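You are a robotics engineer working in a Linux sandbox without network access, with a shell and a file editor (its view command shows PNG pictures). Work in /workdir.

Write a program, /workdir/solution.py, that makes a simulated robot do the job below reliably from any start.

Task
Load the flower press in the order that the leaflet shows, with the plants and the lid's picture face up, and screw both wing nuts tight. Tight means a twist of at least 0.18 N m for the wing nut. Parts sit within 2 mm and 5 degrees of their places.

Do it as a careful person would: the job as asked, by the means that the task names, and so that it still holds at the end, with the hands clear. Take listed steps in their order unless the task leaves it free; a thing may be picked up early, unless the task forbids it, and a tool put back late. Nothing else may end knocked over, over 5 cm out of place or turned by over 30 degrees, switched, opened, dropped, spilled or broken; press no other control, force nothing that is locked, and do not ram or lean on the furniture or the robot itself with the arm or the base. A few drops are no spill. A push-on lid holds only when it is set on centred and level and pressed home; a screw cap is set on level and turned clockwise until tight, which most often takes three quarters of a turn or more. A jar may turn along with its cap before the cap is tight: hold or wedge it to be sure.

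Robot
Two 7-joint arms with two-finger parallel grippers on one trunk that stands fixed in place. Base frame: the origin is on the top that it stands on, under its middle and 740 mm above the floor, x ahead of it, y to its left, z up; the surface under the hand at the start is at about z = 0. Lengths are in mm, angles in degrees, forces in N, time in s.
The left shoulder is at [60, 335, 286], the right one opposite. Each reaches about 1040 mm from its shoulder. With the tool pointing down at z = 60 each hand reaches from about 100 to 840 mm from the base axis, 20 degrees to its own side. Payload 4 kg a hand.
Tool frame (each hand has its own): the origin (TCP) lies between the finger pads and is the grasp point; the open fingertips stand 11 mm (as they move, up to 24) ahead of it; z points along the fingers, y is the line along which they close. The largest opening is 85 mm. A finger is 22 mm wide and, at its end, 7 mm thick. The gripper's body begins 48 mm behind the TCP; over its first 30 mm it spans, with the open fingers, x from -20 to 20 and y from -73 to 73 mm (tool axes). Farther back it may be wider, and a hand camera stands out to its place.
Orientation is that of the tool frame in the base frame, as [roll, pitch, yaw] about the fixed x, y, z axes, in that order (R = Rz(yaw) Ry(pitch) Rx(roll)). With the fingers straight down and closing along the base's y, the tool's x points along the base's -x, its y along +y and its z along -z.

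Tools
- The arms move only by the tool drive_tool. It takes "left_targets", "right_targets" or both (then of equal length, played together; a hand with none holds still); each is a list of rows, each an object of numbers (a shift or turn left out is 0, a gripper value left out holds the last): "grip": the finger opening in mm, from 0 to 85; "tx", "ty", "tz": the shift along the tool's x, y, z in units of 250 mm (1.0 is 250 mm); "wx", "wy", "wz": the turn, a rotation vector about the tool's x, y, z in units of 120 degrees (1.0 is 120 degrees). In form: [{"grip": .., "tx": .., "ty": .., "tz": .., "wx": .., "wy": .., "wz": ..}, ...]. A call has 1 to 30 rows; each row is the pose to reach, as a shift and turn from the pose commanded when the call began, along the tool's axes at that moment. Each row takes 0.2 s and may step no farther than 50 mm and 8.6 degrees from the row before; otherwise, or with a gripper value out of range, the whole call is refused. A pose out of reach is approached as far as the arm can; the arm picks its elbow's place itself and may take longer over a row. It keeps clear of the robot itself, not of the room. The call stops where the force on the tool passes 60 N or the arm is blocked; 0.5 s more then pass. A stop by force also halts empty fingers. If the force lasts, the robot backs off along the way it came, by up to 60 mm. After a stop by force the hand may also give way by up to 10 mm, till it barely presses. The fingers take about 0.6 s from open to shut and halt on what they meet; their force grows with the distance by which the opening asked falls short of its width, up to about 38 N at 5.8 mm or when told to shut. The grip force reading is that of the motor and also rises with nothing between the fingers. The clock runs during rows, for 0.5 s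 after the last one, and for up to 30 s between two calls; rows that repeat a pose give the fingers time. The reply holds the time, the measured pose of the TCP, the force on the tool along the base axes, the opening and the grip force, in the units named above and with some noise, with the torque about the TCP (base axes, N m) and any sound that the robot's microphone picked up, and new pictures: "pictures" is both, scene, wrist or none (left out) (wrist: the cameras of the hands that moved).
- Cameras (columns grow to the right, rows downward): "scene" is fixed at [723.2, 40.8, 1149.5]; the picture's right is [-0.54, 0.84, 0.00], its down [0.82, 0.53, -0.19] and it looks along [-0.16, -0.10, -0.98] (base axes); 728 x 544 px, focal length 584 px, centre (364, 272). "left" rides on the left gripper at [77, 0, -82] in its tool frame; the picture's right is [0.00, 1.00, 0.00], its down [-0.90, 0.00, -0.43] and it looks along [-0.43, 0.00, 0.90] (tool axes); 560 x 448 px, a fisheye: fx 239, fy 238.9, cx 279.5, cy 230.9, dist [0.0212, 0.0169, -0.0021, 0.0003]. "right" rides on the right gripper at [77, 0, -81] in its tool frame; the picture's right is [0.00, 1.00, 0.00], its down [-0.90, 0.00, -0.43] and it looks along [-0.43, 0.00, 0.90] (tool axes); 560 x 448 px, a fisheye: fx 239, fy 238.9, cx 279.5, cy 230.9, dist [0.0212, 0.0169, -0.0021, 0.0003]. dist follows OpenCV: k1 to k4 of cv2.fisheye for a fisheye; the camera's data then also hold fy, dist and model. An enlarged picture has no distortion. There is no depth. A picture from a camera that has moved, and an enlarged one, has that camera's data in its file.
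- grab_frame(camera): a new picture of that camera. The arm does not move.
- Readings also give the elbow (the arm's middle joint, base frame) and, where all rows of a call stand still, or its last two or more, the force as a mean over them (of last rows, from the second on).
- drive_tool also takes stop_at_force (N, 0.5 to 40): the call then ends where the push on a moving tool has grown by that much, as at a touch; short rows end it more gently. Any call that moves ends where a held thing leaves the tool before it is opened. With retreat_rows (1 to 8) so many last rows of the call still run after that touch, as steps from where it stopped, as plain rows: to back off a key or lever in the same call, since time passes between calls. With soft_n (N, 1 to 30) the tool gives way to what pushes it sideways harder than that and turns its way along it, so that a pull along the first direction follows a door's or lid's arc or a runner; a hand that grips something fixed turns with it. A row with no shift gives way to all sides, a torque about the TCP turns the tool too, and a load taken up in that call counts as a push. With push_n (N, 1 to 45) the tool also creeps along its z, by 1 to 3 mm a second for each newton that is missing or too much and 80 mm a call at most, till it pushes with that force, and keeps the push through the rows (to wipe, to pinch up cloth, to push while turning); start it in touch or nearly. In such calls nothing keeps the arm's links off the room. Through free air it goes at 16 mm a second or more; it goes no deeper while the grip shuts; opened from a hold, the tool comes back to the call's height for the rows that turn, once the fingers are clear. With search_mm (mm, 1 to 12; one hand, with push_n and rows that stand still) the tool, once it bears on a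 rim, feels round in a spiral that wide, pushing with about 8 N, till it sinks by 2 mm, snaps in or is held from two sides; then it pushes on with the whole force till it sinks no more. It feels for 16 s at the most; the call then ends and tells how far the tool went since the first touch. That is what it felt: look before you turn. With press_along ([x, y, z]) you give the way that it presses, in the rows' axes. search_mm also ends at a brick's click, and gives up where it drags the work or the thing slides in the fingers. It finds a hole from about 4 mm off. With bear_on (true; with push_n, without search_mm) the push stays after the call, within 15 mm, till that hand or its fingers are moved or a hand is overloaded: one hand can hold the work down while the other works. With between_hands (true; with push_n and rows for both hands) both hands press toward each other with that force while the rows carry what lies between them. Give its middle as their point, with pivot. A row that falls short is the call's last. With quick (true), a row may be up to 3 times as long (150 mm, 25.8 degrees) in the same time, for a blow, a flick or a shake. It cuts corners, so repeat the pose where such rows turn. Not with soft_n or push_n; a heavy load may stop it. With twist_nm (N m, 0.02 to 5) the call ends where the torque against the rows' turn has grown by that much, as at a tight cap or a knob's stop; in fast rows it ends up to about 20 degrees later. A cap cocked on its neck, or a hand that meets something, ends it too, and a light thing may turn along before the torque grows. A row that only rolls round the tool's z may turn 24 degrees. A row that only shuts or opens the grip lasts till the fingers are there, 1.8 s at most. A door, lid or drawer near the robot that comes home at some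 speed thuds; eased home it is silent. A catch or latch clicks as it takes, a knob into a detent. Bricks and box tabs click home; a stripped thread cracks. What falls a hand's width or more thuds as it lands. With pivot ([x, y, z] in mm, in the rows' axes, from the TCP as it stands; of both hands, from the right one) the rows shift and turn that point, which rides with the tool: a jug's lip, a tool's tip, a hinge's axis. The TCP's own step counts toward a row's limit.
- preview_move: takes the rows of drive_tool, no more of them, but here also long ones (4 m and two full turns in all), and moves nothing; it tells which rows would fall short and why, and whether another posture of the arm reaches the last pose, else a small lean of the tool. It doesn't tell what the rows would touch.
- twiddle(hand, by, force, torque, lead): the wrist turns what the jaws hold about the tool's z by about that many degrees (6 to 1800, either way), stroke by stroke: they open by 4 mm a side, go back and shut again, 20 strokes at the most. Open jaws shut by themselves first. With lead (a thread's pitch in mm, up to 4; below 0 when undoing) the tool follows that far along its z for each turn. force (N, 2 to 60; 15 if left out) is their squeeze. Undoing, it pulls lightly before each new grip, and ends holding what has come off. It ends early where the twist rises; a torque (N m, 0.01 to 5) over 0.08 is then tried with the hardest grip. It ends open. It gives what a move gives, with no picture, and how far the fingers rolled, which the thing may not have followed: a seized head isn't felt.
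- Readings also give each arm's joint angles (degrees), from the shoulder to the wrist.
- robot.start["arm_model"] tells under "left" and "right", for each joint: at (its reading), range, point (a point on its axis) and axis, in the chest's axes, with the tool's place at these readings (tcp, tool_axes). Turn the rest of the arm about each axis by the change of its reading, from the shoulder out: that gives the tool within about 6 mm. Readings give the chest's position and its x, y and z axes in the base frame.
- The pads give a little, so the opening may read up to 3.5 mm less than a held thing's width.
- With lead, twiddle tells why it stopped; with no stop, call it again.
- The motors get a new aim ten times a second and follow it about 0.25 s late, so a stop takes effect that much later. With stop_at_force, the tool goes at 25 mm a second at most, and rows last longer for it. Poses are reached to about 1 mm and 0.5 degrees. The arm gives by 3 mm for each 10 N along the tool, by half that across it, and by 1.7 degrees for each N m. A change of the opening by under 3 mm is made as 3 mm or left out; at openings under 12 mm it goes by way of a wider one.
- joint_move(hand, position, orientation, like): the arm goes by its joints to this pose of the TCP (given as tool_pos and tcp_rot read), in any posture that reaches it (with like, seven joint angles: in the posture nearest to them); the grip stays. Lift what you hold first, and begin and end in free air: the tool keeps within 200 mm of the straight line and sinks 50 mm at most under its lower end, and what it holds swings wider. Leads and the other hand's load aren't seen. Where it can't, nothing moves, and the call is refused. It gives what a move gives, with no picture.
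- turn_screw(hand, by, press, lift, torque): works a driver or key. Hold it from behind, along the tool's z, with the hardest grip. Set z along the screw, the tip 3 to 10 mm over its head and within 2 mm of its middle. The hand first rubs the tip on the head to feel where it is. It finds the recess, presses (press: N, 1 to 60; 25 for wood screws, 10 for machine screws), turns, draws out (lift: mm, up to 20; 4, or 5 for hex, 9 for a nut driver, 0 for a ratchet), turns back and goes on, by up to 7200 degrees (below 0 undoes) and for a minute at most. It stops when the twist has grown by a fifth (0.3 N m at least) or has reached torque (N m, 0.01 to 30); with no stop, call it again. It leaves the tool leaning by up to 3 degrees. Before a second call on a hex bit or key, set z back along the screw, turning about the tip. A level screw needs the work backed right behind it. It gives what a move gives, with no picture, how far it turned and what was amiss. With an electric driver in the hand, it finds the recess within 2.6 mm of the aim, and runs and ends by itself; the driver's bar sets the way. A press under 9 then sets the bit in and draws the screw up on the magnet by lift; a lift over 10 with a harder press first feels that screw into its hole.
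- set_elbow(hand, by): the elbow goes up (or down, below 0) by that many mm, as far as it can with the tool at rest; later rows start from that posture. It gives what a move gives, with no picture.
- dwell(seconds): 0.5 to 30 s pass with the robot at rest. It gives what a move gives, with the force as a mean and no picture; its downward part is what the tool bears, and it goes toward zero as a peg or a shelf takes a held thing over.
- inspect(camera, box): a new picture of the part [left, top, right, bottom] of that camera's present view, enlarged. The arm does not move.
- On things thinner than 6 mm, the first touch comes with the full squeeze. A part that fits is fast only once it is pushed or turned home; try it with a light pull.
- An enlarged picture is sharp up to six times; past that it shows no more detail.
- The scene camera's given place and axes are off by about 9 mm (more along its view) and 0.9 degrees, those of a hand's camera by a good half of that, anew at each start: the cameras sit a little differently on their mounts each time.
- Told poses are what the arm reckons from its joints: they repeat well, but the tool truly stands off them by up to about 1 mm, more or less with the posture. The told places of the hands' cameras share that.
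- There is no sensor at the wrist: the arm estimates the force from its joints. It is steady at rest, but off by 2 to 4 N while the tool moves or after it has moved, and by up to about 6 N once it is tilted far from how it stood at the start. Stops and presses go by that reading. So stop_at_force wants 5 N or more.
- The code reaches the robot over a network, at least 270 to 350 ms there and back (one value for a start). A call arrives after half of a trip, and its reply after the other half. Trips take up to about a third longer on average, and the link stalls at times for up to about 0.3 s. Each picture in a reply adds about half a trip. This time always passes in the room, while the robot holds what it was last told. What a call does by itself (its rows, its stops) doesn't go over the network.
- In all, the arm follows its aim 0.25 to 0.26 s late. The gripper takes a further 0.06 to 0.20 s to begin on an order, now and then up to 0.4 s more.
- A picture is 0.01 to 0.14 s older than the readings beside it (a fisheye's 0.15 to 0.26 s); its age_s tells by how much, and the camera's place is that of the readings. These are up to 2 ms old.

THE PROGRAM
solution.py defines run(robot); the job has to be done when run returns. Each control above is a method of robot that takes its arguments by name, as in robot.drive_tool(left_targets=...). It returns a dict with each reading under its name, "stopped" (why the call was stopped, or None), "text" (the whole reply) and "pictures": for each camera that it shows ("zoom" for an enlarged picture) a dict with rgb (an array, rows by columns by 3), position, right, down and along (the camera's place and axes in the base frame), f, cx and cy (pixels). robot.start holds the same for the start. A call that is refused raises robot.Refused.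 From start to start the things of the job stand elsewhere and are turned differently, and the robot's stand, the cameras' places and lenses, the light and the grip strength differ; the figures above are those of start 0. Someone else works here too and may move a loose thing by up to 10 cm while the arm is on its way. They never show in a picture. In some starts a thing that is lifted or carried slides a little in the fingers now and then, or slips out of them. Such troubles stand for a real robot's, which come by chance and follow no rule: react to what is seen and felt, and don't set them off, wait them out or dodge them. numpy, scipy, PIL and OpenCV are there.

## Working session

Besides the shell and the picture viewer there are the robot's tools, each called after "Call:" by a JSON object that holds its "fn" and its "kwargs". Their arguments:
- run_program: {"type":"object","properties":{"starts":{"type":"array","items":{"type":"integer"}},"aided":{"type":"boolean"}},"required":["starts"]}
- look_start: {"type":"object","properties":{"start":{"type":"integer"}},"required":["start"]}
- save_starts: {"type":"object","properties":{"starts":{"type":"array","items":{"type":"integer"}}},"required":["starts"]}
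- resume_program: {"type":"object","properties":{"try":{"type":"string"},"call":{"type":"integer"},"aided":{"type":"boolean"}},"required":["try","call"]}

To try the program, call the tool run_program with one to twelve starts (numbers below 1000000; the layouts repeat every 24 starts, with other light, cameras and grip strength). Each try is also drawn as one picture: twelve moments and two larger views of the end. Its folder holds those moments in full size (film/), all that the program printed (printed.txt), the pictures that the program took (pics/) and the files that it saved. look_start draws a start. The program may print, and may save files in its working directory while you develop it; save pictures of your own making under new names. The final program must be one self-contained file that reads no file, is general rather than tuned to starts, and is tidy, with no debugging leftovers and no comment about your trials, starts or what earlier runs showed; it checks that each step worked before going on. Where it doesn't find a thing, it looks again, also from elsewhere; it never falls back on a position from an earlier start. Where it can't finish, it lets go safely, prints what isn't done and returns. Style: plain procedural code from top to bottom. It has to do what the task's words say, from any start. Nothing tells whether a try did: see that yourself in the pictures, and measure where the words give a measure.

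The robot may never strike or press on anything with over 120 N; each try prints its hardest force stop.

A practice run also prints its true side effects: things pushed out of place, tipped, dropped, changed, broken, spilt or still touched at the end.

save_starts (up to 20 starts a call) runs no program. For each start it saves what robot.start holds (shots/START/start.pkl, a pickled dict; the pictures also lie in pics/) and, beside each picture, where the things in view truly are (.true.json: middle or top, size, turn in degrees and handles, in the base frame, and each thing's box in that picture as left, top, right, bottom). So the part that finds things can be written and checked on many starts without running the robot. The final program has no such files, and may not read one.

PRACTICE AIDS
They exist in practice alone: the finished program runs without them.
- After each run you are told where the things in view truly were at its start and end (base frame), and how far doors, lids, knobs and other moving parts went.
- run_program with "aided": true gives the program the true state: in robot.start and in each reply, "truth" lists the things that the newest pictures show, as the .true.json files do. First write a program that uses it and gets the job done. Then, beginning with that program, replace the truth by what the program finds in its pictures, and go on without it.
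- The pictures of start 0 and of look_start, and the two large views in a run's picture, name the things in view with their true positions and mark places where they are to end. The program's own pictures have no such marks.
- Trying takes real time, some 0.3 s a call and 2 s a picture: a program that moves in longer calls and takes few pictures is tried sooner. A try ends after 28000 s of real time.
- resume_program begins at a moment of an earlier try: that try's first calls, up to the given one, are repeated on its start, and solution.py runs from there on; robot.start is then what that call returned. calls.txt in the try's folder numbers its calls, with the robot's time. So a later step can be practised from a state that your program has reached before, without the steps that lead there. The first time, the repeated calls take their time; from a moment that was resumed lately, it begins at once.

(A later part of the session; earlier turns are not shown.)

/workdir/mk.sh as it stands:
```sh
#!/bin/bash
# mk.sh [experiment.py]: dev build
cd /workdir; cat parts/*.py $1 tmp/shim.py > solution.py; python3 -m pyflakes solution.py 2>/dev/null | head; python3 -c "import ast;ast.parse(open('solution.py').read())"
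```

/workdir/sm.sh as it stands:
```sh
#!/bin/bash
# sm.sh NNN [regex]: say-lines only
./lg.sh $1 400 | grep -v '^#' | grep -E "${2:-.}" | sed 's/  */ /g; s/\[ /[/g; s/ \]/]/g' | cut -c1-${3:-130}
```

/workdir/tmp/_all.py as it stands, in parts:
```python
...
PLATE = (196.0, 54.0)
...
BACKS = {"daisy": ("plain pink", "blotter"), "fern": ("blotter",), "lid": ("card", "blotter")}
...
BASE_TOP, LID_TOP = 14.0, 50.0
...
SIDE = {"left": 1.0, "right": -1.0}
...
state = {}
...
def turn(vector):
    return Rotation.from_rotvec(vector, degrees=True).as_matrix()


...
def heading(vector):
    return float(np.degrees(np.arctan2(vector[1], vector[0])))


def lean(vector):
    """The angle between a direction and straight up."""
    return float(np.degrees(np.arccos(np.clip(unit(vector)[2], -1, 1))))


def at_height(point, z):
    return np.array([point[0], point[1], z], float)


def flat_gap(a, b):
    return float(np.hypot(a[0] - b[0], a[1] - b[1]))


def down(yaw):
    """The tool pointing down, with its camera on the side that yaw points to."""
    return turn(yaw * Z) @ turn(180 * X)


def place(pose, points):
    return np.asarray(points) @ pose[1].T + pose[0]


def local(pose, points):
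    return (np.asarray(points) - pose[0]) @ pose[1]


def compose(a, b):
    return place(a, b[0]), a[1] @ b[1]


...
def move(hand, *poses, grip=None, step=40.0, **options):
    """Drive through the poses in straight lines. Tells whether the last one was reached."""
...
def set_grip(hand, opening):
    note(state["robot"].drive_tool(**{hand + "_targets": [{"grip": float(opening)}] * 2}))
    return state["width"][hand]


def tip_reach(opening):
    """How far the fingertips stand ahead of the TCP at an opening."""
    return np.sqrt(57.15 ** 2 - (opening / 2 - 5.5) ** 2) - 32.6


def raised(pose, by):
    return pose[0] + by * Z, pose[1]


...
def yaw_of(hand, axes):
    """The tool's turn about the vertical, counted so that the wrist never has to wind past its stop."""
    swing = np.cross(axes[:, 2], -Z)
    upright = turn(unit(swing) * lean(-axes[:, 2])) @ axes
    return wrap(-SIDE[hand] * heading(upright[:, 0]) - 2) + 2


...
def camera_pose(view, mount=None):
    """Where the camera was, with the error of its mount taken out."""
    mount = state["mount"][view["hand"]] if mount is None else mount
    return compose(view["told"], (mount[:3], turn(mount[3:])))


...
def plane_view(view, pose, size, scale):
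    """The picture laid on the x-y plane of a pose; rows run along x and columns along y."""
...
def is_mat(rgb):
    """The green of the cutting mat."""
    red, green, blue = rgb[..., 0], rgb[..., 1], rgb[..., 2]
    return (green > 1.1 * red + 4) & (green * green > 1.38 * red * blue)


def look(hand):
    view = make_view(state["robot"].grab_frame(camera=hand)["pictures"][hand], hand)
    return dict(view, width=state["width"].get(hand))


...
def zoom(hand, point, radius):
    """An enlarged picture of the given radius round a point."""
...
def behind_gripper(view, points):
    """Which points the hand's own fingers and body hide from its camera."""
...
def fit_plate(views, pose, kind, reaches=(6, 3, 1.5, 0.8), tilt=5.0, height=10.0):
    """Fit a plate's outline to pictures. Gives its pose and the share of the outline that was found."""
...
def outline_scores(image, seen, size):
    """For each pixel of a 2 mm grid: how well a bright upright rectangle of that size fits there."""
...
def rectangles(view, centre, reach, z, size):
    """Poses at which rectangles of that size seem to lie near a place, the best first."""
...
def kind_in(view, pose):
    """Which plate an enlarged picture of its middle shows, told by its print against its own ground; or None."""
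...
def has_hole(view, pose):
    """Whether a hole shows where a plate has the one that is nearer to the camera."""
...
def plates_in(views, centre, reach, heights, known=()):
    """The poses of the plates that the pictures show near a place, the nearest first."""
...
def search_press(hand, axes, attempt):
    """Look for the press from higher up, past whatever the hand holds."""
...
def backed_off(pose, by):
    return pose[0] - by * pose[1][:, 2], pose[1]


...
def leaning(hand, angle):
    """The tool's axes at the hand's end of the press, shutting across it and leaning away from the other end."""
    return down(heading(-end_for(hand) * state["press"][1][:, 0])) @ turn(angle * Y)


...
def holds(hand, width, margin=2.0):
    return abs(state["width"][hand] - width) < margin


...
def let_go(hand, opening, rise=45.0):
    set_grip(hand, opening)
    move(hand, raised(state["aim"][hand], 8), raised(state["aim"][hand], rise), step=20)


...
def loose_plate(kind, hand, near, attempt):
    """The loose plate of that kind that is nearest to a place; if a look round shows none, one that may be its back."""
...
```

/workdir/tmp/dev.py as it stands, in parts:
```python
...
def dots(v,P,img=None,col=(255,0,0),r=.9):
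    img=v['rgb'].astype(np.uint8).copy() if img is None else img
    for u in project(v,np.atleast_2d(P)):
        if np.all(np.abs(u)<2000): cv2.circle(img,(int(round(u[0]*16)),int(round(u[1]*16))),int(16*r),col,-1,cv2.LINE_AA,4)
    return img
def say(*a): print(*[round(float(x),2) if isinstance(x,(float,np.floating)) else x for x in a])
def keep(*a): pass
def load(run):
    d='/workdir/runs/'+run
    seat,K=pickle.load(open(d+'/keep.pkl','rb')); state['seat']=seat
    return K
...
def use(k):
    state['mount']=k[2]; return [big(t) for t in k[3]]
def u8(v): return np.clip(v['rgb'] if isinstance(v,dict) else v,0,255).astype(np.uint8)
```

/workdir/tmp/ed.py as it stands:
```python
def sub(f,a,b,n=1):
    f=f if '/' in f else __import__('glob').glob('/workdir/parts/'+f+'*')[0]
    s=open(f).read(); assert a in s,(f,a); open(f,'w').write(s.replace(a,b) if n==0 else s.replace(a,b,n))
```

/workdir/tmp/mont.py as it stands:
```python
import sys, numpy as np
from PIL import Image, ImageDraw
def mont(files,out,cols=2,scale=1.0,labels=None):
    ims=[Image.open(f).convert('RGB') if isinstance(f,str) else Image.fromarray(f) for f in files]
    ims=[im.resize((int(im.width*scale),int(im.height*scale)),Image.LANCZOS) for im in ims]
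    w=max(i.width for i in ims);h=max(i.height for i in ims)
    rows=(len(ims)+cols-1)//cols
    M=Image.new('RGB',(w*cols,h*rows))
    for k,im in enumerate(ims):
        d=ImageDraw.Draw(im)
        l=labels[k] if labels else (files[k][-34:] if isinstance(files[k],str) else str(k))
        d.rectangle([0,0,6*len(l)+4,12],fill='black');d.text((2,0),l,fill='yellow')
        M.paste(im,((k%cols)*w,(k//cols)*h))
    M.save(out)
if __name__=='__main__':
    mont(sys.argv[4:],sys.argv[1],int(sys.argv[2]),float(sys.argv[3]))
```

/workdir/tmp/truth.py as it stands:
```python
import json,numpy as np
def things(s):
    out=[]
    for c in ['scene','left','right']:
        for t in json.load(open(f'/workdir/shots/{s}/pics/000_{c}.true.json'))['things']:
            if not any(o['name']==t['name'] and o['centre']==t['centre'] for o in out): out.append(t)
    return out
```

View /workdir/tmp/m.png

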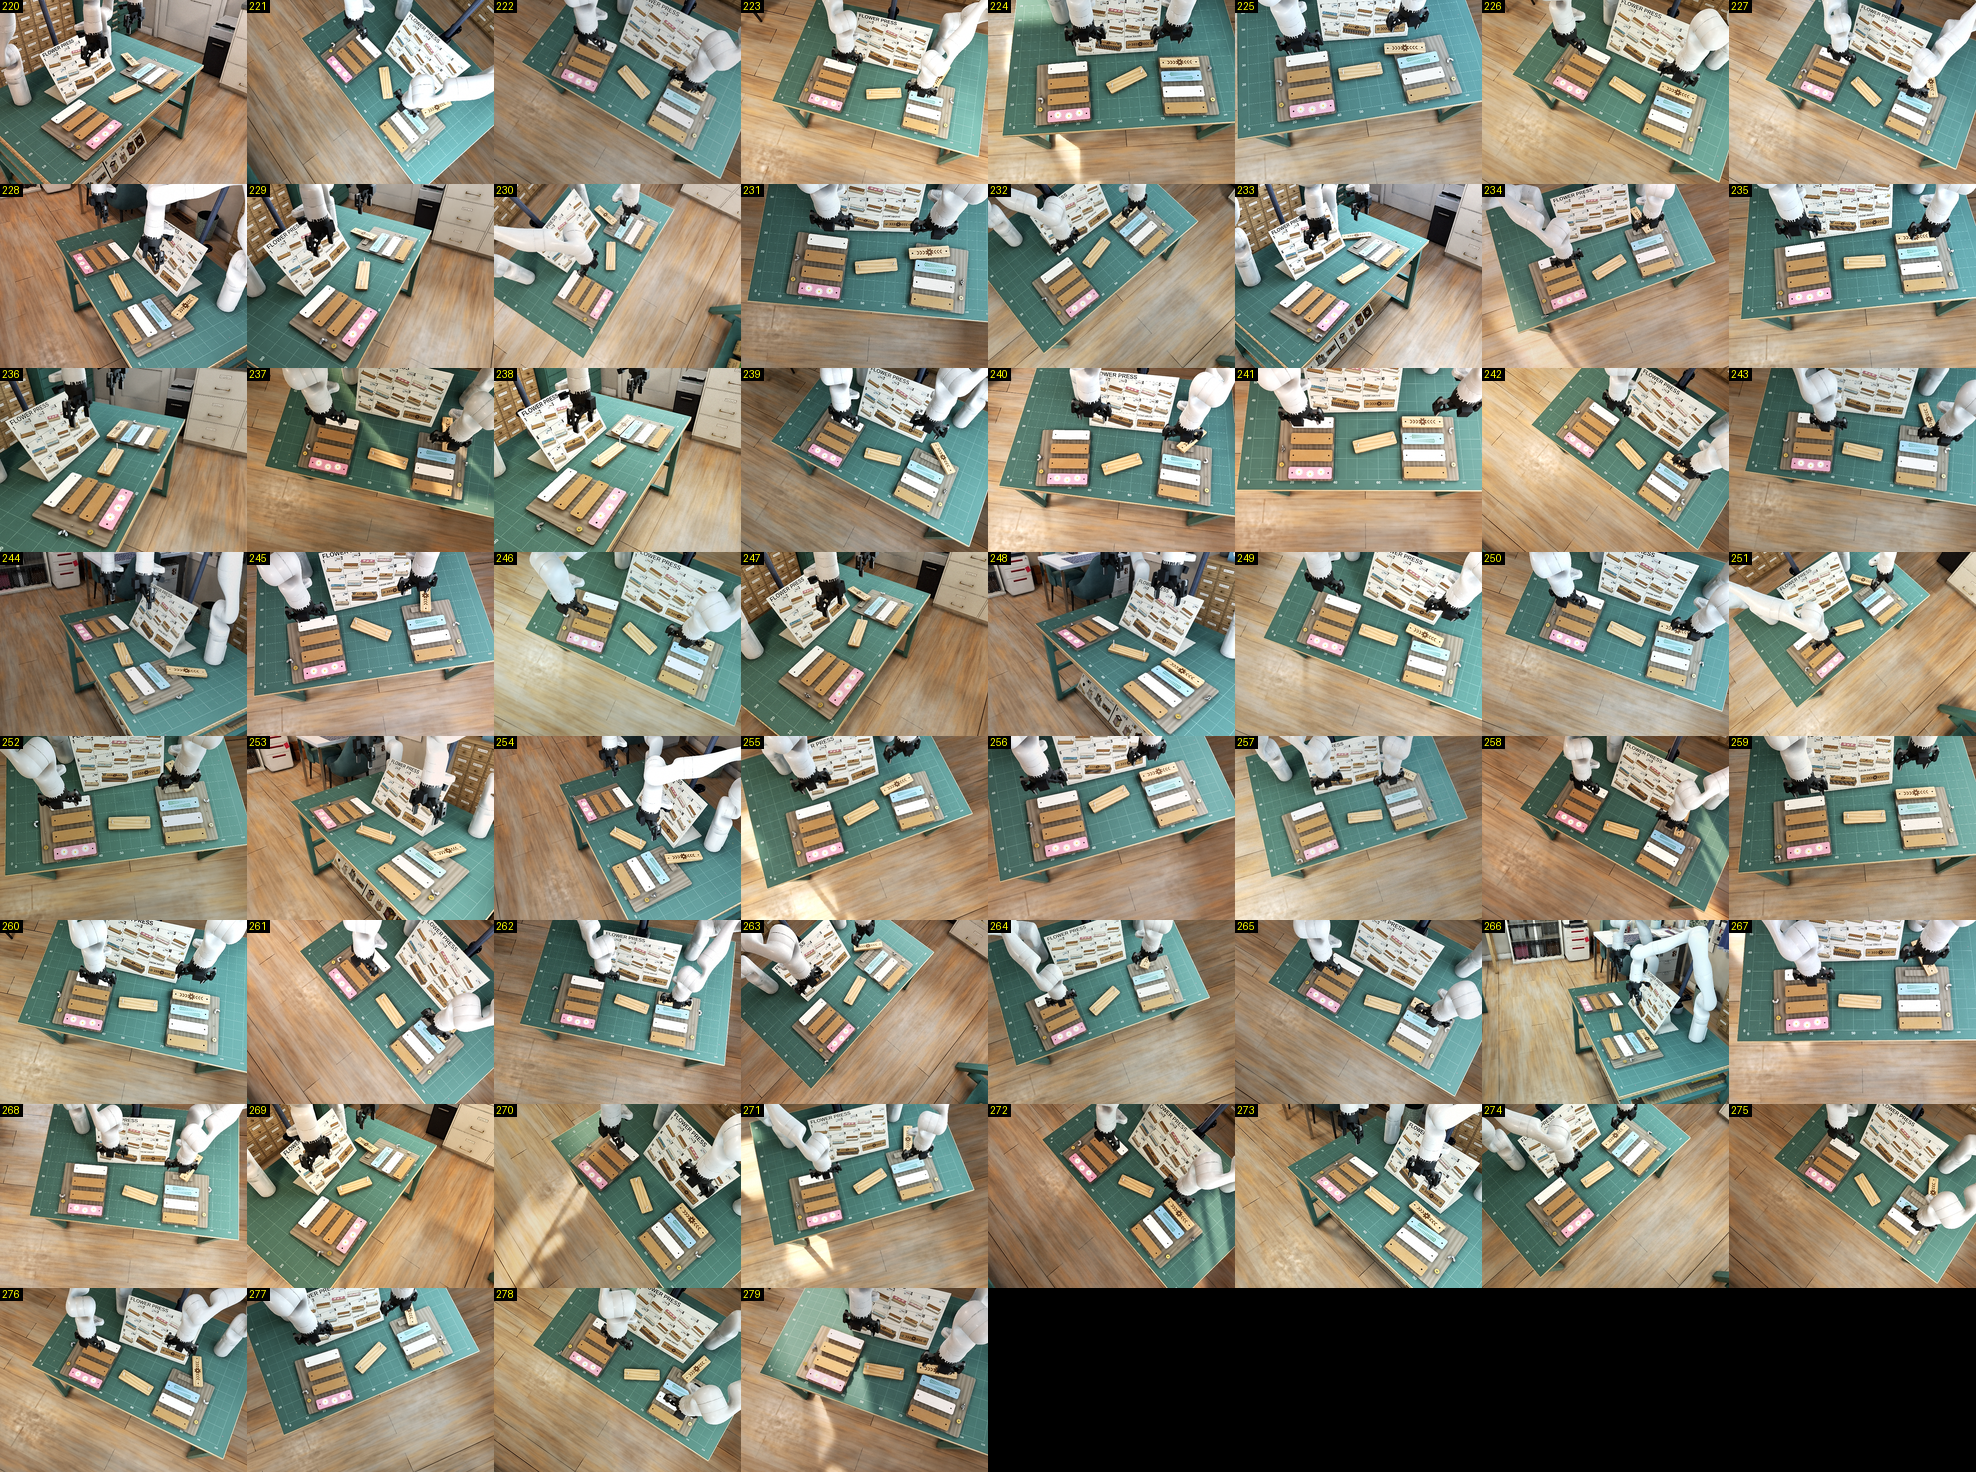

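```bash
cd /workdir; cp -r parts tmp/parts_034; cat tmp/ed.py; cat > tmp/t42.py <<'E'
from dev import *
state['press']=(np.array([459.89, 22.25, 14.0]), turn(81.31 * Z)); state['plates']=[]; state['stack']=[]
K=load('034_start118')
for k in K:
    if k[0]=='survey' and k[1] in (48,92,102,112,122):
        views=use(k)[0]
        e=camera_pose(views[0])[0]
        c=np.array([max(e[0]+77,330),-290,0])
        print(k[1],e)
        for v in views:
            print('  rect',[(p[0][:2].round().tolist(),round(heading(p[1][:,0]))) for p in rectangles(v,c,260,20,PLATE)])
        for x in (382,464,546,628):
            p,s=fit_plate(views,(np.array([x+2,-261,20.]),turn(90*Z)),'card',(8,5,3,1.5))
            say('   fit',p[0],lean(p[1][:,2]),s,[has_hole(v,p) for v in views])
        print('  plates',[(p[0].round().tolist(),round(heading(p[1][:,0]))) for p in plates_in(views,c,260,(20,5))])
E
cd tmp; python3 t42.py
```

```text
def sub(f,a,b,n=1):
    f=f if '/' in f else __import__('glob').glob('/workdir/parts/'+f+'*')[0]
    s=open(f).read(); assert a in s,(f,a); open(f,'w').write(s.replace(a,b) if n==0 else s.replace(a,b,n))
48 [ 392.24 -248.78  305.16]
  rect []
  rect []
   fit [ 380.92 -262.37   22.01] 0.95 1.0 [np.True_, np.True_]
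   fit [ 462.58 -262.23   22.96] 1.02 0.99 [np.True_, np.True_]
   fit [ 544.31 -262.46   23.44] 0.18 0.97 [np.True_, np.True_]
   fit [ 624.95 -262.63   23.85] 1.13 0.97 [np.True_, np.True_]
  plates []
92 [ 392.43 -248.89  305.06]
  rect []
  rect []
   fit [ 381.11 -262.31   21.37] 1.82 1.0 [np.True_, np.True_]
   fit [ 463.3  -262.25   21.52] 0.19 0.99 [np.True_, np.True_]
   fit [ 545.62 -262.38   21.65] 1.43 0.97 [np.True_, np.True_]
   fit [ 625.54 -262.63   23.46] 1.23 0.97 [np.False_, np.True_]
  plates []
102 [ 292.65 -289.65  305.35]
  rect [([524.0, -109.0], 16)]
  rect []
   fit [ 380.95 -262.72   21.83] 2.06 0.99 [np.True_, np.True_]
   fit [ 462.15 -262.26   24.15] 1.35 0.89 [np.True_, np.True_]
   fit [ 543.5  -262.21   24.39] 0.41 0.85 [np.True_, np.True_]
   fit [ 630.9  -263.68   18.61] 2.05 0.99 [np.True_, np.False_]
  plates []
112 [ 522.57 -248.92  305.36]
  rect []
  rect []
   fit [ 381.83 -263.04   22.8 ] 0.7 1.0 [True, np.True_]
   fit [ 461.87 -262.08   19.88] 2.82 0.96 [np.True_, np.True_]
   fit [ 541.62 -260.04   32.61] 8.7 0.59 [np.True_, np.True_]
   fit [ 627.08 -263.02   21.46] 1.16 0.99 [np.True_, np.True_]
  plates []
122 [442.96 -19.34 305.45]
  rect []
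  rect []
   fit [ 380.16 -264.16   20.85] 1.51 0.75 [np.True_, np.True_]
   fit [ 463.55 -262.98   23.43] 1.75 0.9 [np.True_, np.True_]
   fit [ 544.77 -262.62   23.44] 2.4 0.63 [np.True_, np.True_]
   fit [ 625.41 -262.25   23.9 ] 1.53 0.94 [np.True_, np.True_]
  plates []
```

```bash
cd /workdir/tmp; python3 - <<'E'
from ed import sub
sub('50','''def outline_scores(image, seen, size):''','''def outline_scores(image, seen, glare, size):''')
sub('50','''        known = np.roll(seen, -2, axis) & np.roll(seen, 2, axis)
''','''        tint = np.nan_to_num(np.abs(np.roll(glare, -1, axis) - np.roll(glare, 1, axis)))
        known = np.roll(seen, -2, axis) & np.roll(seen, 2, axis)
''')
sub('50','np.clip(-sign * step / 0.2, 0, 1)','np.clip(np.maximum(-sign * step / 0.2, tint / 25), 0, 1)')
sub('50','''    stack = np.dstack([bright, seen, mat]).astype(np.float32)
''','''    # Sunlight washes the picture out, and only a change of its blue is left of an edge.
    glare = np.where(rgb.max(axis=2) > 240, rgb[..., 2], np.nan)
    stack = np.dstack([bright, seen, mat, glare]).astype(np.float32)
''')
sub('50','outline_scores(turned[..., 0], turned[..., 1] > 0.9, size)','outline_scores(turned[..., 0], turned[..., 1] > 0.9, turned[..., 3], size)')
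sub('50','inner = cv2.blur(turned[..., 1:],','inner = cv2.blur(turned[..., 1:3],')
sub('40','''    return (green > 1.1 * red + 4) & (green * green > 1.38 * red * blue)''','''    sunlit = (green > 230) & (green > red + 12) & (green > blue + 8)
    return (green > 1.1 * red + 4) & (green * green > 1.38 * red * blue) | sunlit''')
sub('40','"""The green of the cutting mat."""','"""The green of the cutting mat, which is pale in the sun."""')
E
python3 t42.py | grep -v fit
```

```text
48 [ 392.24 -248.78  305.16]
  rect [([381.0, -262.0], 90), ([545.0, -262.0], 90), ([627.0, -262.0], 90), ([463.0, -262.0], 90)]
  rect [([379.0, -262.0], 90), ([547.0, -262.0], 90), ([627.0, -312.0], 90), ([626.0, -262.0], 92), ([465.0, -262.0], 90), ([559.0, -399.0], 8)]
  plates [([463.0, -262.0, 23.0], 90), ([544.0, -262.0, 23.0], 90), ([381.0, -262.0, 22.0], 90), ([625.0, -263.0, 24.0], 91)]
92 [ 392.43 -248.89  305.06]
  rect [([381.0, -262.0], 90), ([545.0, -262.0], 90), ([627.0, -262.0], 90), ([463.0, -262.0], 90)]
  rect [([379.0, -262.0], 90), ([547.0, -262.0], 90), ([465.0, -262.0], 90), ([627.0, -312.0], 90), ([627.0, -262.0], 92), ([560.0, -398.0], 10)]
  plates [([463.0, -262.0, 21.0], 90), ([546.0, -262.0, 22.0], 90), ([381.0, -262.0, 21.0], 90), ([626.0, -263.0, 23.0], 91)]
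102 [ 292.65 -289.65  305.35]
  rect [([628.0, -262.0], 90), ([384.0, -262.0], 90), ([466.0, -262.0], 90), ([548.0, -278.0], 90)]
  rect [([382.0, -262.0], 90), ([464.0, -262.0], 90), ([625.0, -319.0], 88), ([543.0, -262.0], 92), ([553.0, -400.0], 8), ([546.0, -346.0], 92)]
  plates [([381.0, -263.0, 22.0], 90), ([462.0, -262.0, 24.0], 90), ([552.0, -275.0, 14.0], 92), ([631.0, -264.0, 19.0], 90)]
112 [ 522.57 -248.92  305.36]
  rect [([628.0, -262.0], 90), ([544.0, -262.0], 90), ([462.0, -264.0], 90), ([382.0, -264.0], 90)]
  rect [([628.0, -262.0], 90), ([546.0, -262.0], 90), ([462.0, -262.0], 90), ([384.0, -262.0], 88), ([566.0, -401.0], 12), ([442.0, -482.0], 90)]
  plates [([627.0, -263.0, 21.0], 90), ([462.0, -262.0, 20.0], 90), ([382.0, -263.0, 23.0], 90)]
122 [442.96 -19.34 305.45]
  rect [([380.0, -264.0], 90), ([626.0, -264.0], 90), ([462.0, -248.0], 90), ([546.0, -248.0], 90), ([627.0, -306.0], 88)]
  rect [([382.0, -264.0], 90), ([464.0, -264.0], 90), ([626.0, -264.0], 90), ([546.0, -264.0], 90)]
  plates [([380.0, -264.0, 21.0], 90)]
```

```bash
cd /workdir/tmp; cat > t43.py <<'E'
# collect plane views for kind tests
from dev import *
out=[]
for run in sorted(os.listdir('/workdir/runs')):
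    if not os.path.exists(f'/workdir/runs/{run}/keep.pkl') or int(run[:3])<23: continue
    for k in load(run):
        if k[0] in('kind','seated','face'):
            a=use(k); v=a[0][0] if isinstance(a[0],list) else a[0]
            rgb,seen,pts=plane_view(v,a[1],(70,42),2.0); seen&=~behind_gripper(v,pts)
            out.append((run,k[0],k[1],kind_in(v,a[1]),rgb.astype(np.uint8),seen))
K=load('036_start118')
for k in K:
    if k[1] in (3,9,10,11,13,15,16,18):
        v=use(k)[0]
        for x in ((382,464,546,628) if k[1] in (3,9) else (628,)):
            p=(np.array([x,-263,21.]),turn(90*Z))
            rgb,seen,pts=plane_view(v,p,(70,42),2.0); seen&=~behind_gripper(v,pts)
            out.append(('036',str(x),k[1],kind_in(v,p),rgb.astype(np.uint8),seen))
pickle.dump(out,open('kinds.pkl','wb')); print(len(out))
import collections; print(collections.Counter(o[3] for o in out))
E
time python3 t43.py
cat > t44.py <<'E'
from dev import *
D=pickle.load(open('kinds.pkl','rb'))
def feats(rgb,seen):
    rgb=rgb.astype(np.float32)+5
    ground=cv2.morphologyEx(rgb,cv2.MORPH_CLOSE,cv2.getStructuringElement(cv2.MORPH_ELLIPSE,(35,35)))
    r,g,b=rgb[seen].T
    pink=np.mean(g*g<.85*r*b)
    r,g,b=(rgb/ground)[seen].T
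    G=np.median(ground[seen],axis=0)
    return dict(pink=pink,fern=np.mean((g>1.12*r)&(g>1.12*b)),lid=np.mean((r>1.05*g)&(g<.8)),yellow=np.mean((b<.65*g)&(r>.9)),dark=np.percentile(g,10),bg=G[2]/G[1],br=G[2]/G[0])
F={}
for run,tag,n,kind,rgb,seen in D:
    if seen.mean()<.3: continue
    f=feats(rgb,seen)
    if run=='036': print(tag,n,kind,{k:round(float(v),3) for k,v in f.items()})
    else: F.setdefault(kind,[]).append(list(f.values()))
np.set_printoptions(precision=3)
for kind,v in F.items():
    print(kind,len(v),list(f)); print(np.percentile(v,[0,1,50,99,100],axis=0))
E
python3 t44.py
```

```text
2818
Counter({'card': 1074, 'blotter': 742, 'daisy': 351, 'lid': 334, 'fern': 301, 'plain pink': 11, None: 5})
382 3 blotter {'pink': 0.0, 'fern': 0.0, 'lid': 0.0, 'yellow': 0.0, 'dark': 0.992, 'bg': 1.0, 'br': 1.0}
464 3 blotter {'pink': 0.0, 'fern': 0.0, 'lid': 0.0, 'yellow': 0.0, 'dark': 0.988, 'bg': 0.896, 'br': 0.896}
546 3 blotter {'pink': 0.0, 'fern': 0.0, 'lid': 0.0, 'yellow': 0.0, 'dark': 0.988, 'bg': 0.908, 'br': 0.908}
628 3 blotter {'pink': 0.0, 'fern': 0.0, 'lid': 0.0, 'yellow': 0.0, 'dark': 0.992, 'bg': 1.0, 'br': 1.0}
382 9 blotter {'pink': 0.0, 'fern': 0.0, 'lid': 0.0, 'yellow': 0.0, 'dark': 0.992, 'bg': 1.0, 'br': 1.0}
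464 9 card {'pink': 0.0, 'fern': 0.0, 'lid': 0.0, 'yellow': 0.0, 'dark': 0.97, 'bg': 0.597, 'br': 0.542}
546 9 card {'pink': 0.0, 'fern': 0.0, 'lid': 0.0, 'yellow': 0.0, 'dark': 0.973, 'bg': 0.605, 'br': 0.554}
628 9 blotter {'pink': 0.0, 'fern': 0.0, 'lid': 0.0, 'yellow': 0.01, 'dark': 0.981, 'bg': 1.0, 'br': 1.0}
628 10 blotter {'pink': 0.0, 'fern': 0.0, 'lid': 0.0, 'yellow': 0.0, 'dark': 0.992, 'bg': 1.0, 'br': 1.0}
628 11 blotter {'pink': 0.0, 'fern': 0.003, 'lid': 0.0, 'yellow': 0.016, 'dark': 0.988, 'bg': 1.0, 'br': 1.0}
628 13 blotter {'pink': 0.0, 'fern': 0.0, 'lid': 0.0, 'yellow': 0.0, 'dark': 0.988, 'bg': 1.0, 'br': 1.0}
628 15 blotter {'pink': 0.0, 'fern': 0.0, 'lid': 0.0, 'yellow': 0.0, 'dark': 0.992, 'bg': 1.0, 'br': 1.0}
628 16 blotter {'pink': 0.001, 'fern': 0.004, 'lid': 0.0, 'yellow': 0.016, 'dark': 0.93, 'bg': 1.04, 'br': 0.988}
628 18 daisy {'pink': 0.26, 'fern': 0.002, 'lid': 0.104, 'yellow': 0.0, 'dark': 0.79, 'bg': 1.0, 'br': 1.0}
card 1072 ['pink', 'fern', 'lid', 'yellow', 'dark', 'bg', 'br']
[[0.    0.    0.    0.    0.712 0.557 0.37 ]
 [0.    0.    0.    0.    0.835 0.588 0.411]
 [0.    0.    0.    0.    0.958 0.651 0.52 ]
 [0.    0.    0.007 0.    0.981 0.853 0.809]
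 [0.    0.    0.111 0.    0.992 0.876 0.869]]
daisy 350 ['pink', 'fern', 'lid', 'yellow', 'dark', 'bg', 'br']
[[0.528 0.005 0.017 0.    0.56  0.967 0.562]
 [0.568 0.006 0.054 0.    0.612 1.002 0.687]
 [0.733 0.007 0.108 0.    0.757 1.167 0.811]
 [0.775 0.011 0.156 0.026 0.892 1.252 1.   ]
 [0.797 0.012 0.173 0.036 0.919 1.281 1.056]]
blotter 731 ['pink', 'fern', 'lid', 'yellow', 'dark', 'bg', 'br']
[[0.    0.    0.    0.    0.665 0.903 0.819]
 [0.    0.    0.    0.    0.955 0.91  0.833]
 [0.    0.    0.    0.    0.978 0.979 0.982]
 [0.    0.    0.007 0.    0.992 1.092 1.306]
 [0.    0.    0.033 0.    0.996 1.212 1.647]]
fern 301 ['pink', 'fern', 'lid', 'yellow', 'dark', 'bg', 'br']
[[0.    0.157 0.    0.    0.481 0.981 1.   ]
 [0.    0.16  0.    0.    0.506 0.984 1.   ]
 [0.    0.242 0.    0.    0.638 1.052 1.267]
 [0.    0.256 0.004 0.    0.935 1.146 1.6  ]
 [0.    0.259 0.016 0.    0.981 1.205 1.656]]
lid 334 ['pink', 'fern', 'lid', 'yellow', 'dark', 'bg', 'br']
[[0.    0.    0.164 0.    0.201 0.622 0.497]
 [0.    0.    0.308 0.    0.249 0.723 0.61 ]
 [0.    0.    0.376 0.    0.385 0.837 0.796]
 [0.053 0.    0.403 0.    0.557 1.    1.   ]
 [0.137 0.001 0.443 0.    0.604 1.    1.   ]]
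None 2 ['pink', 'fern', 'lid', 'yellow', 'dark', 'bg', 'br']
[[0.    0.    0.108 0.    0.338 0.802 0.731]
 [0.    0.    0.11  0.    0.341 0.803 0.732]
 [0.    0.    0.194 0.    0.478 0.827 0.74 ]
 [0.    0.    0.279 0.    0.615 0.852 0.748]
 [0.    0.    0.28  0.    0.618 0.853 0.748]]
plain pink 11 ['pink', 'fern', 'lid', 'yellow', 'dark', 'bg', 'br']
[[1.    0.    0.    0.    0.951 1.085 0.812]
 [1.    0.    0.    0.    0.952 1.085 0.812]
 [1.    0.    0.    0.    0.969 1.099 0.846]
 [1.    0.    0.    0.    0.98  1.193 0.966]
 [1.    0.    0.    0.    0.98  1.195 0.969]]
real	0m31.301s
user	0m25.860s
sys	0m2.380s
```

```bash
cd /workdir/tmp; cat > t45.py <<'E'
from dev import *
D=pickle.load(open('kinds.pkl','rb'))
L=[]
for run,tag,n,kind,rgb,seen in D:
    if kind in('card','blotter') and run!='036':
        G=np.median(rgb[seen].astype(float)+5,axis=0); L.append((G[2]/G[1],kind,run,tag,n,G))
L.sort(key=lambda t:t[0])
c=[l for l in L if l[1]=='card']; b=[l for l in L if l[1]=='blotter']
for l in c[-40::2]+b[:24:3]: say(*l)
ims=[];lab=[]
for l in c[-12::3]+b[:12:3]:
    for k in load(l[2]):
        if k[0]==l[3] and k[1]==l[4]:
            a=use(k); v=a[0][0] if isinstance(a[0],list) else a[0]; ims.append(u8(v)); lab.append(l[2]+l[3])
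mont(ims,'m.png',4,0.5,lab)
E
python3 t45.py
```

```text
0.78 card 024_start7 kind 104 [258. 229. 179.]
0.78 card 023_start9 kind 187 [259. 245. 192.]
0.79 card 029_start12 kind 191 [217. 197. 155.]
0.79 card 023_start12 kind 177 [235. 213. 168.]
0.79 card 024_start7 kind 105 [255. 228. 180.]
0.8 card 026_start7 kind 81 [259. 244. 194.]
0.8 card 034_start117 kind 212 [247. 222. 177.]
0.8 card 026_start7 kind 505 [241. 214. 171.]
0.81 card 026_start7 kind 370 [243. 216. 174.]
0.81 card 026_start7 kind 78 [259. 243. 196.]
0.81 card 034_start118 kind 1243 [259. 259. 210.]
0.82 card 026_start16 kind 344 [259. 259. 213.]
0.83 card 024_start7 kind 109 [259. 235. 194.]
0.83 card 028_start3 kind 303 [141. 128. 106.]
0.83 card 024_start18 kind 53 [221. 206. 172.]
0.84 card 029_start18 kind 54 [231. 216. 181.]
0.84 card 025_start23 kind 272 [218. 183. 154.]
0.85 card 026_start20 kind 73 [138. 119. 101.]
0.85 card 025_start20 kind 234 [147. 129. 110.]
0.86 card 026_start16 kind 175 [142. 120. 103.]
0.89 blotter 028_start3 kind 608 [174. 168. 150.]
0.9 blotter 034_start118 face 418 [250. 243. 219.]
0.91 blotter 034_start118 face 561 [218. 211. 191.]
0.91 blotter 034_start118 face 1192 [247. 241. 219.]
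0.91 blotter 034_start118 face 949 [242. 237. 216.]
0.91 blotter 032_start109 kind 116 [247. 228. 208.]
0.92 blotter 024_start23 kind 255 [250. 223. 205.]
0.92 blotter 026_start23 kind 333 [259. 237. 219.]
```

View /workdir/tmp/m.png

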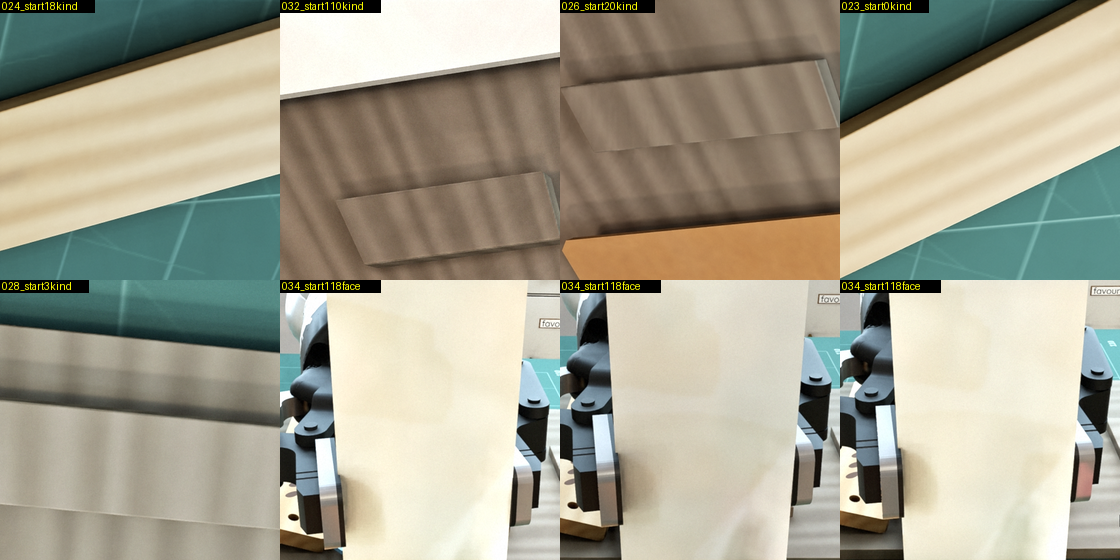

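```bash
cd /workdir/tmp; python3 - <<'E'
from ed import sub
sub('50','''    colours = rgb[seen] + 5
    red, green, blue = colours.T
''','''    rgb = rgb + 5
    red, green, blue = rgb[seen].T
''')
sub('50','''    ground = np.median(colours[blue >= np.percentile(blue, 60)], axis=0)
    red, green, blue = (colours / ground).T
''','''    # The print is narrower than this disc, and a shadow is wider.
    blank = cv2.morphologyEx(rgb, cv2.MORPH_CLOSE, cv2.getStructuringElement(cv2.MORPH_ELLIPSE, (35, 35)))
    ground = np.median(blank[seen], axis=0)
    red, green, blue = (rgb / blank)[seen].T
''')
sub('50','''    if np.percentile(green, 10) < 0.6 or np.mean(is_mat(colours)) > 0.5:
        return None
    return "blotter" if ground[2] > 0.88 * ground[1] else "card"''','''    if np.percentile(green, 10) < 0.6 or np.mean(is_mat(rgb[seen])) > 0.5:
        return None
    if ground[2] < 0.88 * ground[1]:
        return "card"
    # In the sun little but their yellow hearts is left of the daisies.
    return "daisy" if pink > 0.05 or np.mean((blue < 0.8 * green) & (red > 0.9)) > 0.004 else "blotter"''')
sub('70','def loose_plate(kind, hand, near, attempt):','def loose_plate(kind, hand, near, turned):')
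sub('70','''    for back in BACKS.get(kind, ()):
        plates = [plate for plate in state["plates"] if plate["kind"] == back]
        if plates:
            return sorted(plates, key=lambda plate: -plate["pose"][0][0])[attempt % len(plates)]
''','''    for tries, back in product((0, 1), BACKS.get(kind, ())):
        for plate in sorted(state["plates"], key=lambda plate: flat_gap(plate["pose"][0], near)):
            if plate["kind"] == back and sum(flat_gap(plate["pose"][0], spot) < 30 for spot in turned) == tries:
                return plate
''')
sub('70','''    near = state["press"][0] + 250 * SIDE[state["busy"]] * Y
    for attempt in range(20):
        plate = loose_plate(kind, state["busy"], near, attempt)''','''    near, turned = state["press"][0] + 250 * SIDE[state["busy"]] * Y, []
    for attempt in range(20):
        plate = loose_plate(kind, state["busy"], near, turned)''')
sub('70','''            if plate["kind"] != kind and kind_in(look(hand), compose(state["pose"][hand], held)) != kind:
''','''            lifted = compose(state["pose"][hand], held)
            if plate["kind"] != kind and kind_in(zoom(hand, lifted[0], 40), lifted) != kind:
                turned.append(pose[0])
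''')
sub('72','''    for _ in range(2):
        views = []
''','''    for _ in range(2):
        centre, views = at_height(centre, min(centre[2], LID_TOP + 12)), []
''')
sub('78','''    if not by_wings:
        return set_on_lid''','''    if not by_wings:
        if lean(axes @ held[1][:, 2]) > 150:
            # A nut that is upside down is set down aslant, so that it topples onto its side.
            axes = min((down(heading(inward) + 90 * side) @ turn(28 * side * X) @ held[1].T for side in (1, -1)),
                       key=lambda option: abs(yaw_of(hand, option) - 45))
        return set_on_lid''')
sub('80','''        if seen is None or flat_gap(seen[0], press[0]) > 22:
            search_press(hand, axes, attempt)
            continue
        # This view shows the long sides well and the ends badly, so the place along the press is kept.
        press = state["press"] = (place(seen, local(seen, press[0]) * X), seen[1])
        axes = leaning(hand, 38)
        grasp = backed_off((at_height(place(press, end * 72 * X), LID_TOP - 9), axes), tip_reach(PLATE[1]))
        move(hand, (at_height(grasp[0], 125), axes), raised(grasp, 25), step=20)
        if move(hand, grasp, step=5, stop_at_force=8):
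            set_grip(hand, 0)
            if holds(hand, PLATE[1], 2.5):
                state["holding"].append(hand)
                return True
        let_go(hand, 72, 70)
    return False''','''        # This view shows the long sides well and the ends badly, so the place along the press is kept.
        if seen is not None and np.all(np.abs(local(seen, press[0])[:2]) < (45, 22)):
            press = state["press"] = (place(seen, local(seen, press[0]) * X), seen[1])
            grasp = (at_height(place(press, end * 72 * X), LID_TOP - 9), leaning(hand, 38))
            grasp = backed_off(grasp, tip_reach(PLATE[1]))
            move(hand, (at_height(grasp[0], 125), grasp[1]), raised(grasp, 25), step=20)
            if move(hand, grasp, step=5, stop_at_force=8):
                set_grip(hand, 0)
                if holds(hand, PLATE[1], 2.5):
                    state["holding"].append(hand)
                    return True
            let_go(hand, 72, 70)
        search_press(hand, axes, attempt)
    return False''')
E
cat > t46.py <<'E'
from dev import *
import dev
D=pickle.load(open('kinds.pkl','rb'))
for run,tag,n,kind,rgb,seen in D:
    dev.plane_view=lambda *a:(rgb.astype(np.float32),seen.copy(),None); dev.behind_gripper=lambda *a:np.zeros(seen.shape,bool)
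    k=dev.kind_in(None,None)
    if k!=kind: print(run,tag,n,kind,'->',k)
E
python3 t46.py; cd ..; ./sm.sh 034_start120 'press\?|RETRY|END' 130 | tail -32
```

```text
023_start2 kind 282 lid -> None
025_start20 kind 250 None -> card
032_start104 kind 306 None -> lid
032_start110 kind 325 lid -> None
032_start110 kind 329 lid -> None
032_start110 seated 357 lid -> None
032_start110 kind 366 lid -> None
034_start110 kind 207 lid -> None
034_start110 kind 300 lid -> None
034_start110 seated 326 lid -> None
034_start110 kind 334 lid -> None
036 628 9 blotter -> daisy
036 628 10 blotter -> daisy
036 628 11 blotter -> daisy
036 628 15 blotter -> daisy
036 628 16 blotter -> daisy
[719 1339s] press? [473.18 -52.76 49.84] 0.87 0.23
[719 1339s] press? [454.52 -6.75 50.08] 0.47 0.79
[737 1377s] RETRY right 0.7
[742 1387s] press? [484.65 -76.57 52.46] 0.58 0.6
[744 1390s] press? [476.45 -52.65 47.78] 0.67 0.33
[746 1392s] press? [484.67 -76.73 51.44] 0.52 0.65
[748 1395s] press? [474.32 -51.54 53.96] 0.6 0.4
[750 1398s] press? [483.89 -75.25 52.95] 0.64 0.54
[752 1401s] press? [476.81 -51.62 46.59] 0.74 0.26
[752 1401s] press? [442.55 40.91 50.07] 0.45 0.66
[754 1404s] press? [484.01 -75.18 51.08] 0.56 0.6
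[756 1406s] press? [474.46 -51.63 54.32] 0.98 0.02
[756 1406s] RETRY left None
[759 1414s] press? [474.84 -52.02 50.1] 0.93 0.15
[759 1414s] press? [457.05 -5.76 50.86] 0.44 0.8
[777 1452s] RETRY right 1.3
[782 1462s] press? [483.52 -74.56 51.38] 0.56 0.6
[784 1464s] press? [474.96 -47.7 50.] 0.09 0.91
[786 1467s] press? [483.78 -75.46 51.83] 0.57 0.61
[788 1470s] press? [474.51 -51.78 54.26] 0.63 0.37
[788 1470s] press? [493.24 -95.49 48.98] 0.53 0.53
[791 1475s] press? [483.94 -75.86 54.76] 0.6 0.57
[793 1478s] press? [474.47 -53.04 43.58] 0.76 0.24
[793 1478s] press? [442.69 40.35 50.26] 0.53 0.59
[795 1481s] press? [484.24 -76.23 50.49] 0.59 0.56
[797 1484s] press? [474.86 -51.37 53.55] 0.94 0.06
[797 1484s] press? [492.92 -95.41 49.65] 0.51 0.54
[797 1484s] RETRY left None
[801 1495s] press? [474.85 -51.95 50.06] 0.94 0.13
[801 1495s] press? [457.58 -5.75 51.34] 0.45 0.8
[820 1534s] RETRY right 0.8
[824 1545s] END ['last check of the nuts']
```

```bash
cd /workdir/tmp; python3 - <<'E'
from ed import sub
sub('50','ground[2] < ground[0] else None','ground[2] < 1.05 * ground[0] else None')
E
python3 t46.py; python3 - <<'E'
from dev import *
ims=[];lab=[]
for run,n in (('025_start20',250),('032_start104',306),('032_start110',325),('023_start2',282)):
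    for k in load(run):
        if k[0]=='kind' and k[1]==n:
            a=use(k); ims.append(dots(a[0],place(a[1],[[x,y,0] for x in np.arange(-35,36,2.) for y in (-21,21)]))); lab.append(run)
mont(ims,'m.png',4,0.5,lab)
E
```

```text
025_start20 kind 250 None -> card
032_start104 kind 306 None -> lid
036 628 9 blotter -> daisy
036 628 10 blotter -> daisy
036 628 11 blotter -> daisy
036 628 15 blotter -> daisy
036 628 16 blotter -> daisy
```

View /workdir/tmp/m.png

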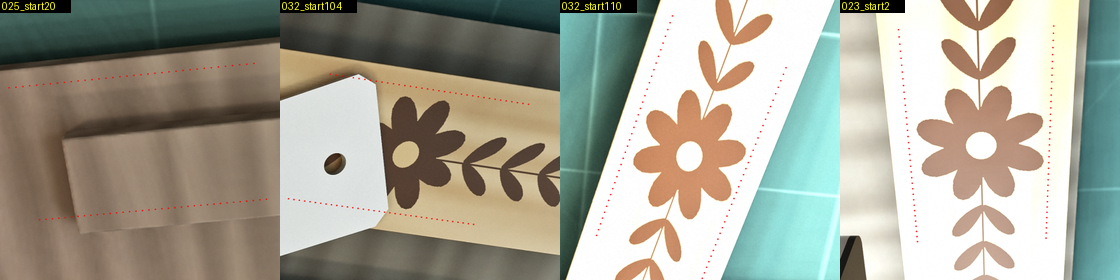

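```bash
cd /workdir/tmp; cat > t47.py <<'E'
from dev import *
import dev, types
old=types.ModuleType('old'); exec(''.join(open(f).read() for f in sorted(glob.glob('/workdir/tmp/parts_034/*.py'))),old.__dict__); old.state=state
n=0
for run in sorted(os.listdir('/workdir/runs')):
    if run[:3] not in ('032','034') or run.endswith('118'): continue
    L=[l for l in open(f'/workdir/runs/{run}/log.txt') if '] cal right' in l][-1]
    p=np.array(L.split('[')[3].split(']')[0].split(),float); yaw=float(L.split(']')[3].split()[0])
    state['press']=(p,turn(yaw*Z)); state['plates']=[]; state['stack']=[]
    for k in load(run):
        if k[0]=='survey':
            views=use(k)[0]; e=(camera_pose(views[0])[0]+camera_pose(views[1])[0])/2
            c=np.array([e[0]+77,e[1],0]); n+=1
            a=old.plates_in(views,c,260,(20,5)); b=plates_in(views,c,260,(20,5))
            da=[x[0].round().tolist() for x in a if all(flat_gap(x[0],y[0])>4 for y in b)]
            db=[x[0].round().tolist() for x in b if all(flat_gap(x[0],y[0])>4 for y in a)]
            if da or db: print(run,k[1],'lost',da,'new',db,flush=True)
print(n)
E
time timeout 570 python3 t47.py
```

```text
032_start110 365 lost [] new [[452.0, 90.0, 51.0]]
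034_start110 194 lost [] new [[419.0, 321.0, 21.0]]
034_start110 333 lost [] new [[452.0, 90.0, 53.0]]
106
real	8m25.842s
user	8m44.801s
sys	0m31.553s
```

```bash
cd /workdir; ./mk.sh; cp -r parts tmp/parts_037
```

```text
(no output)
```

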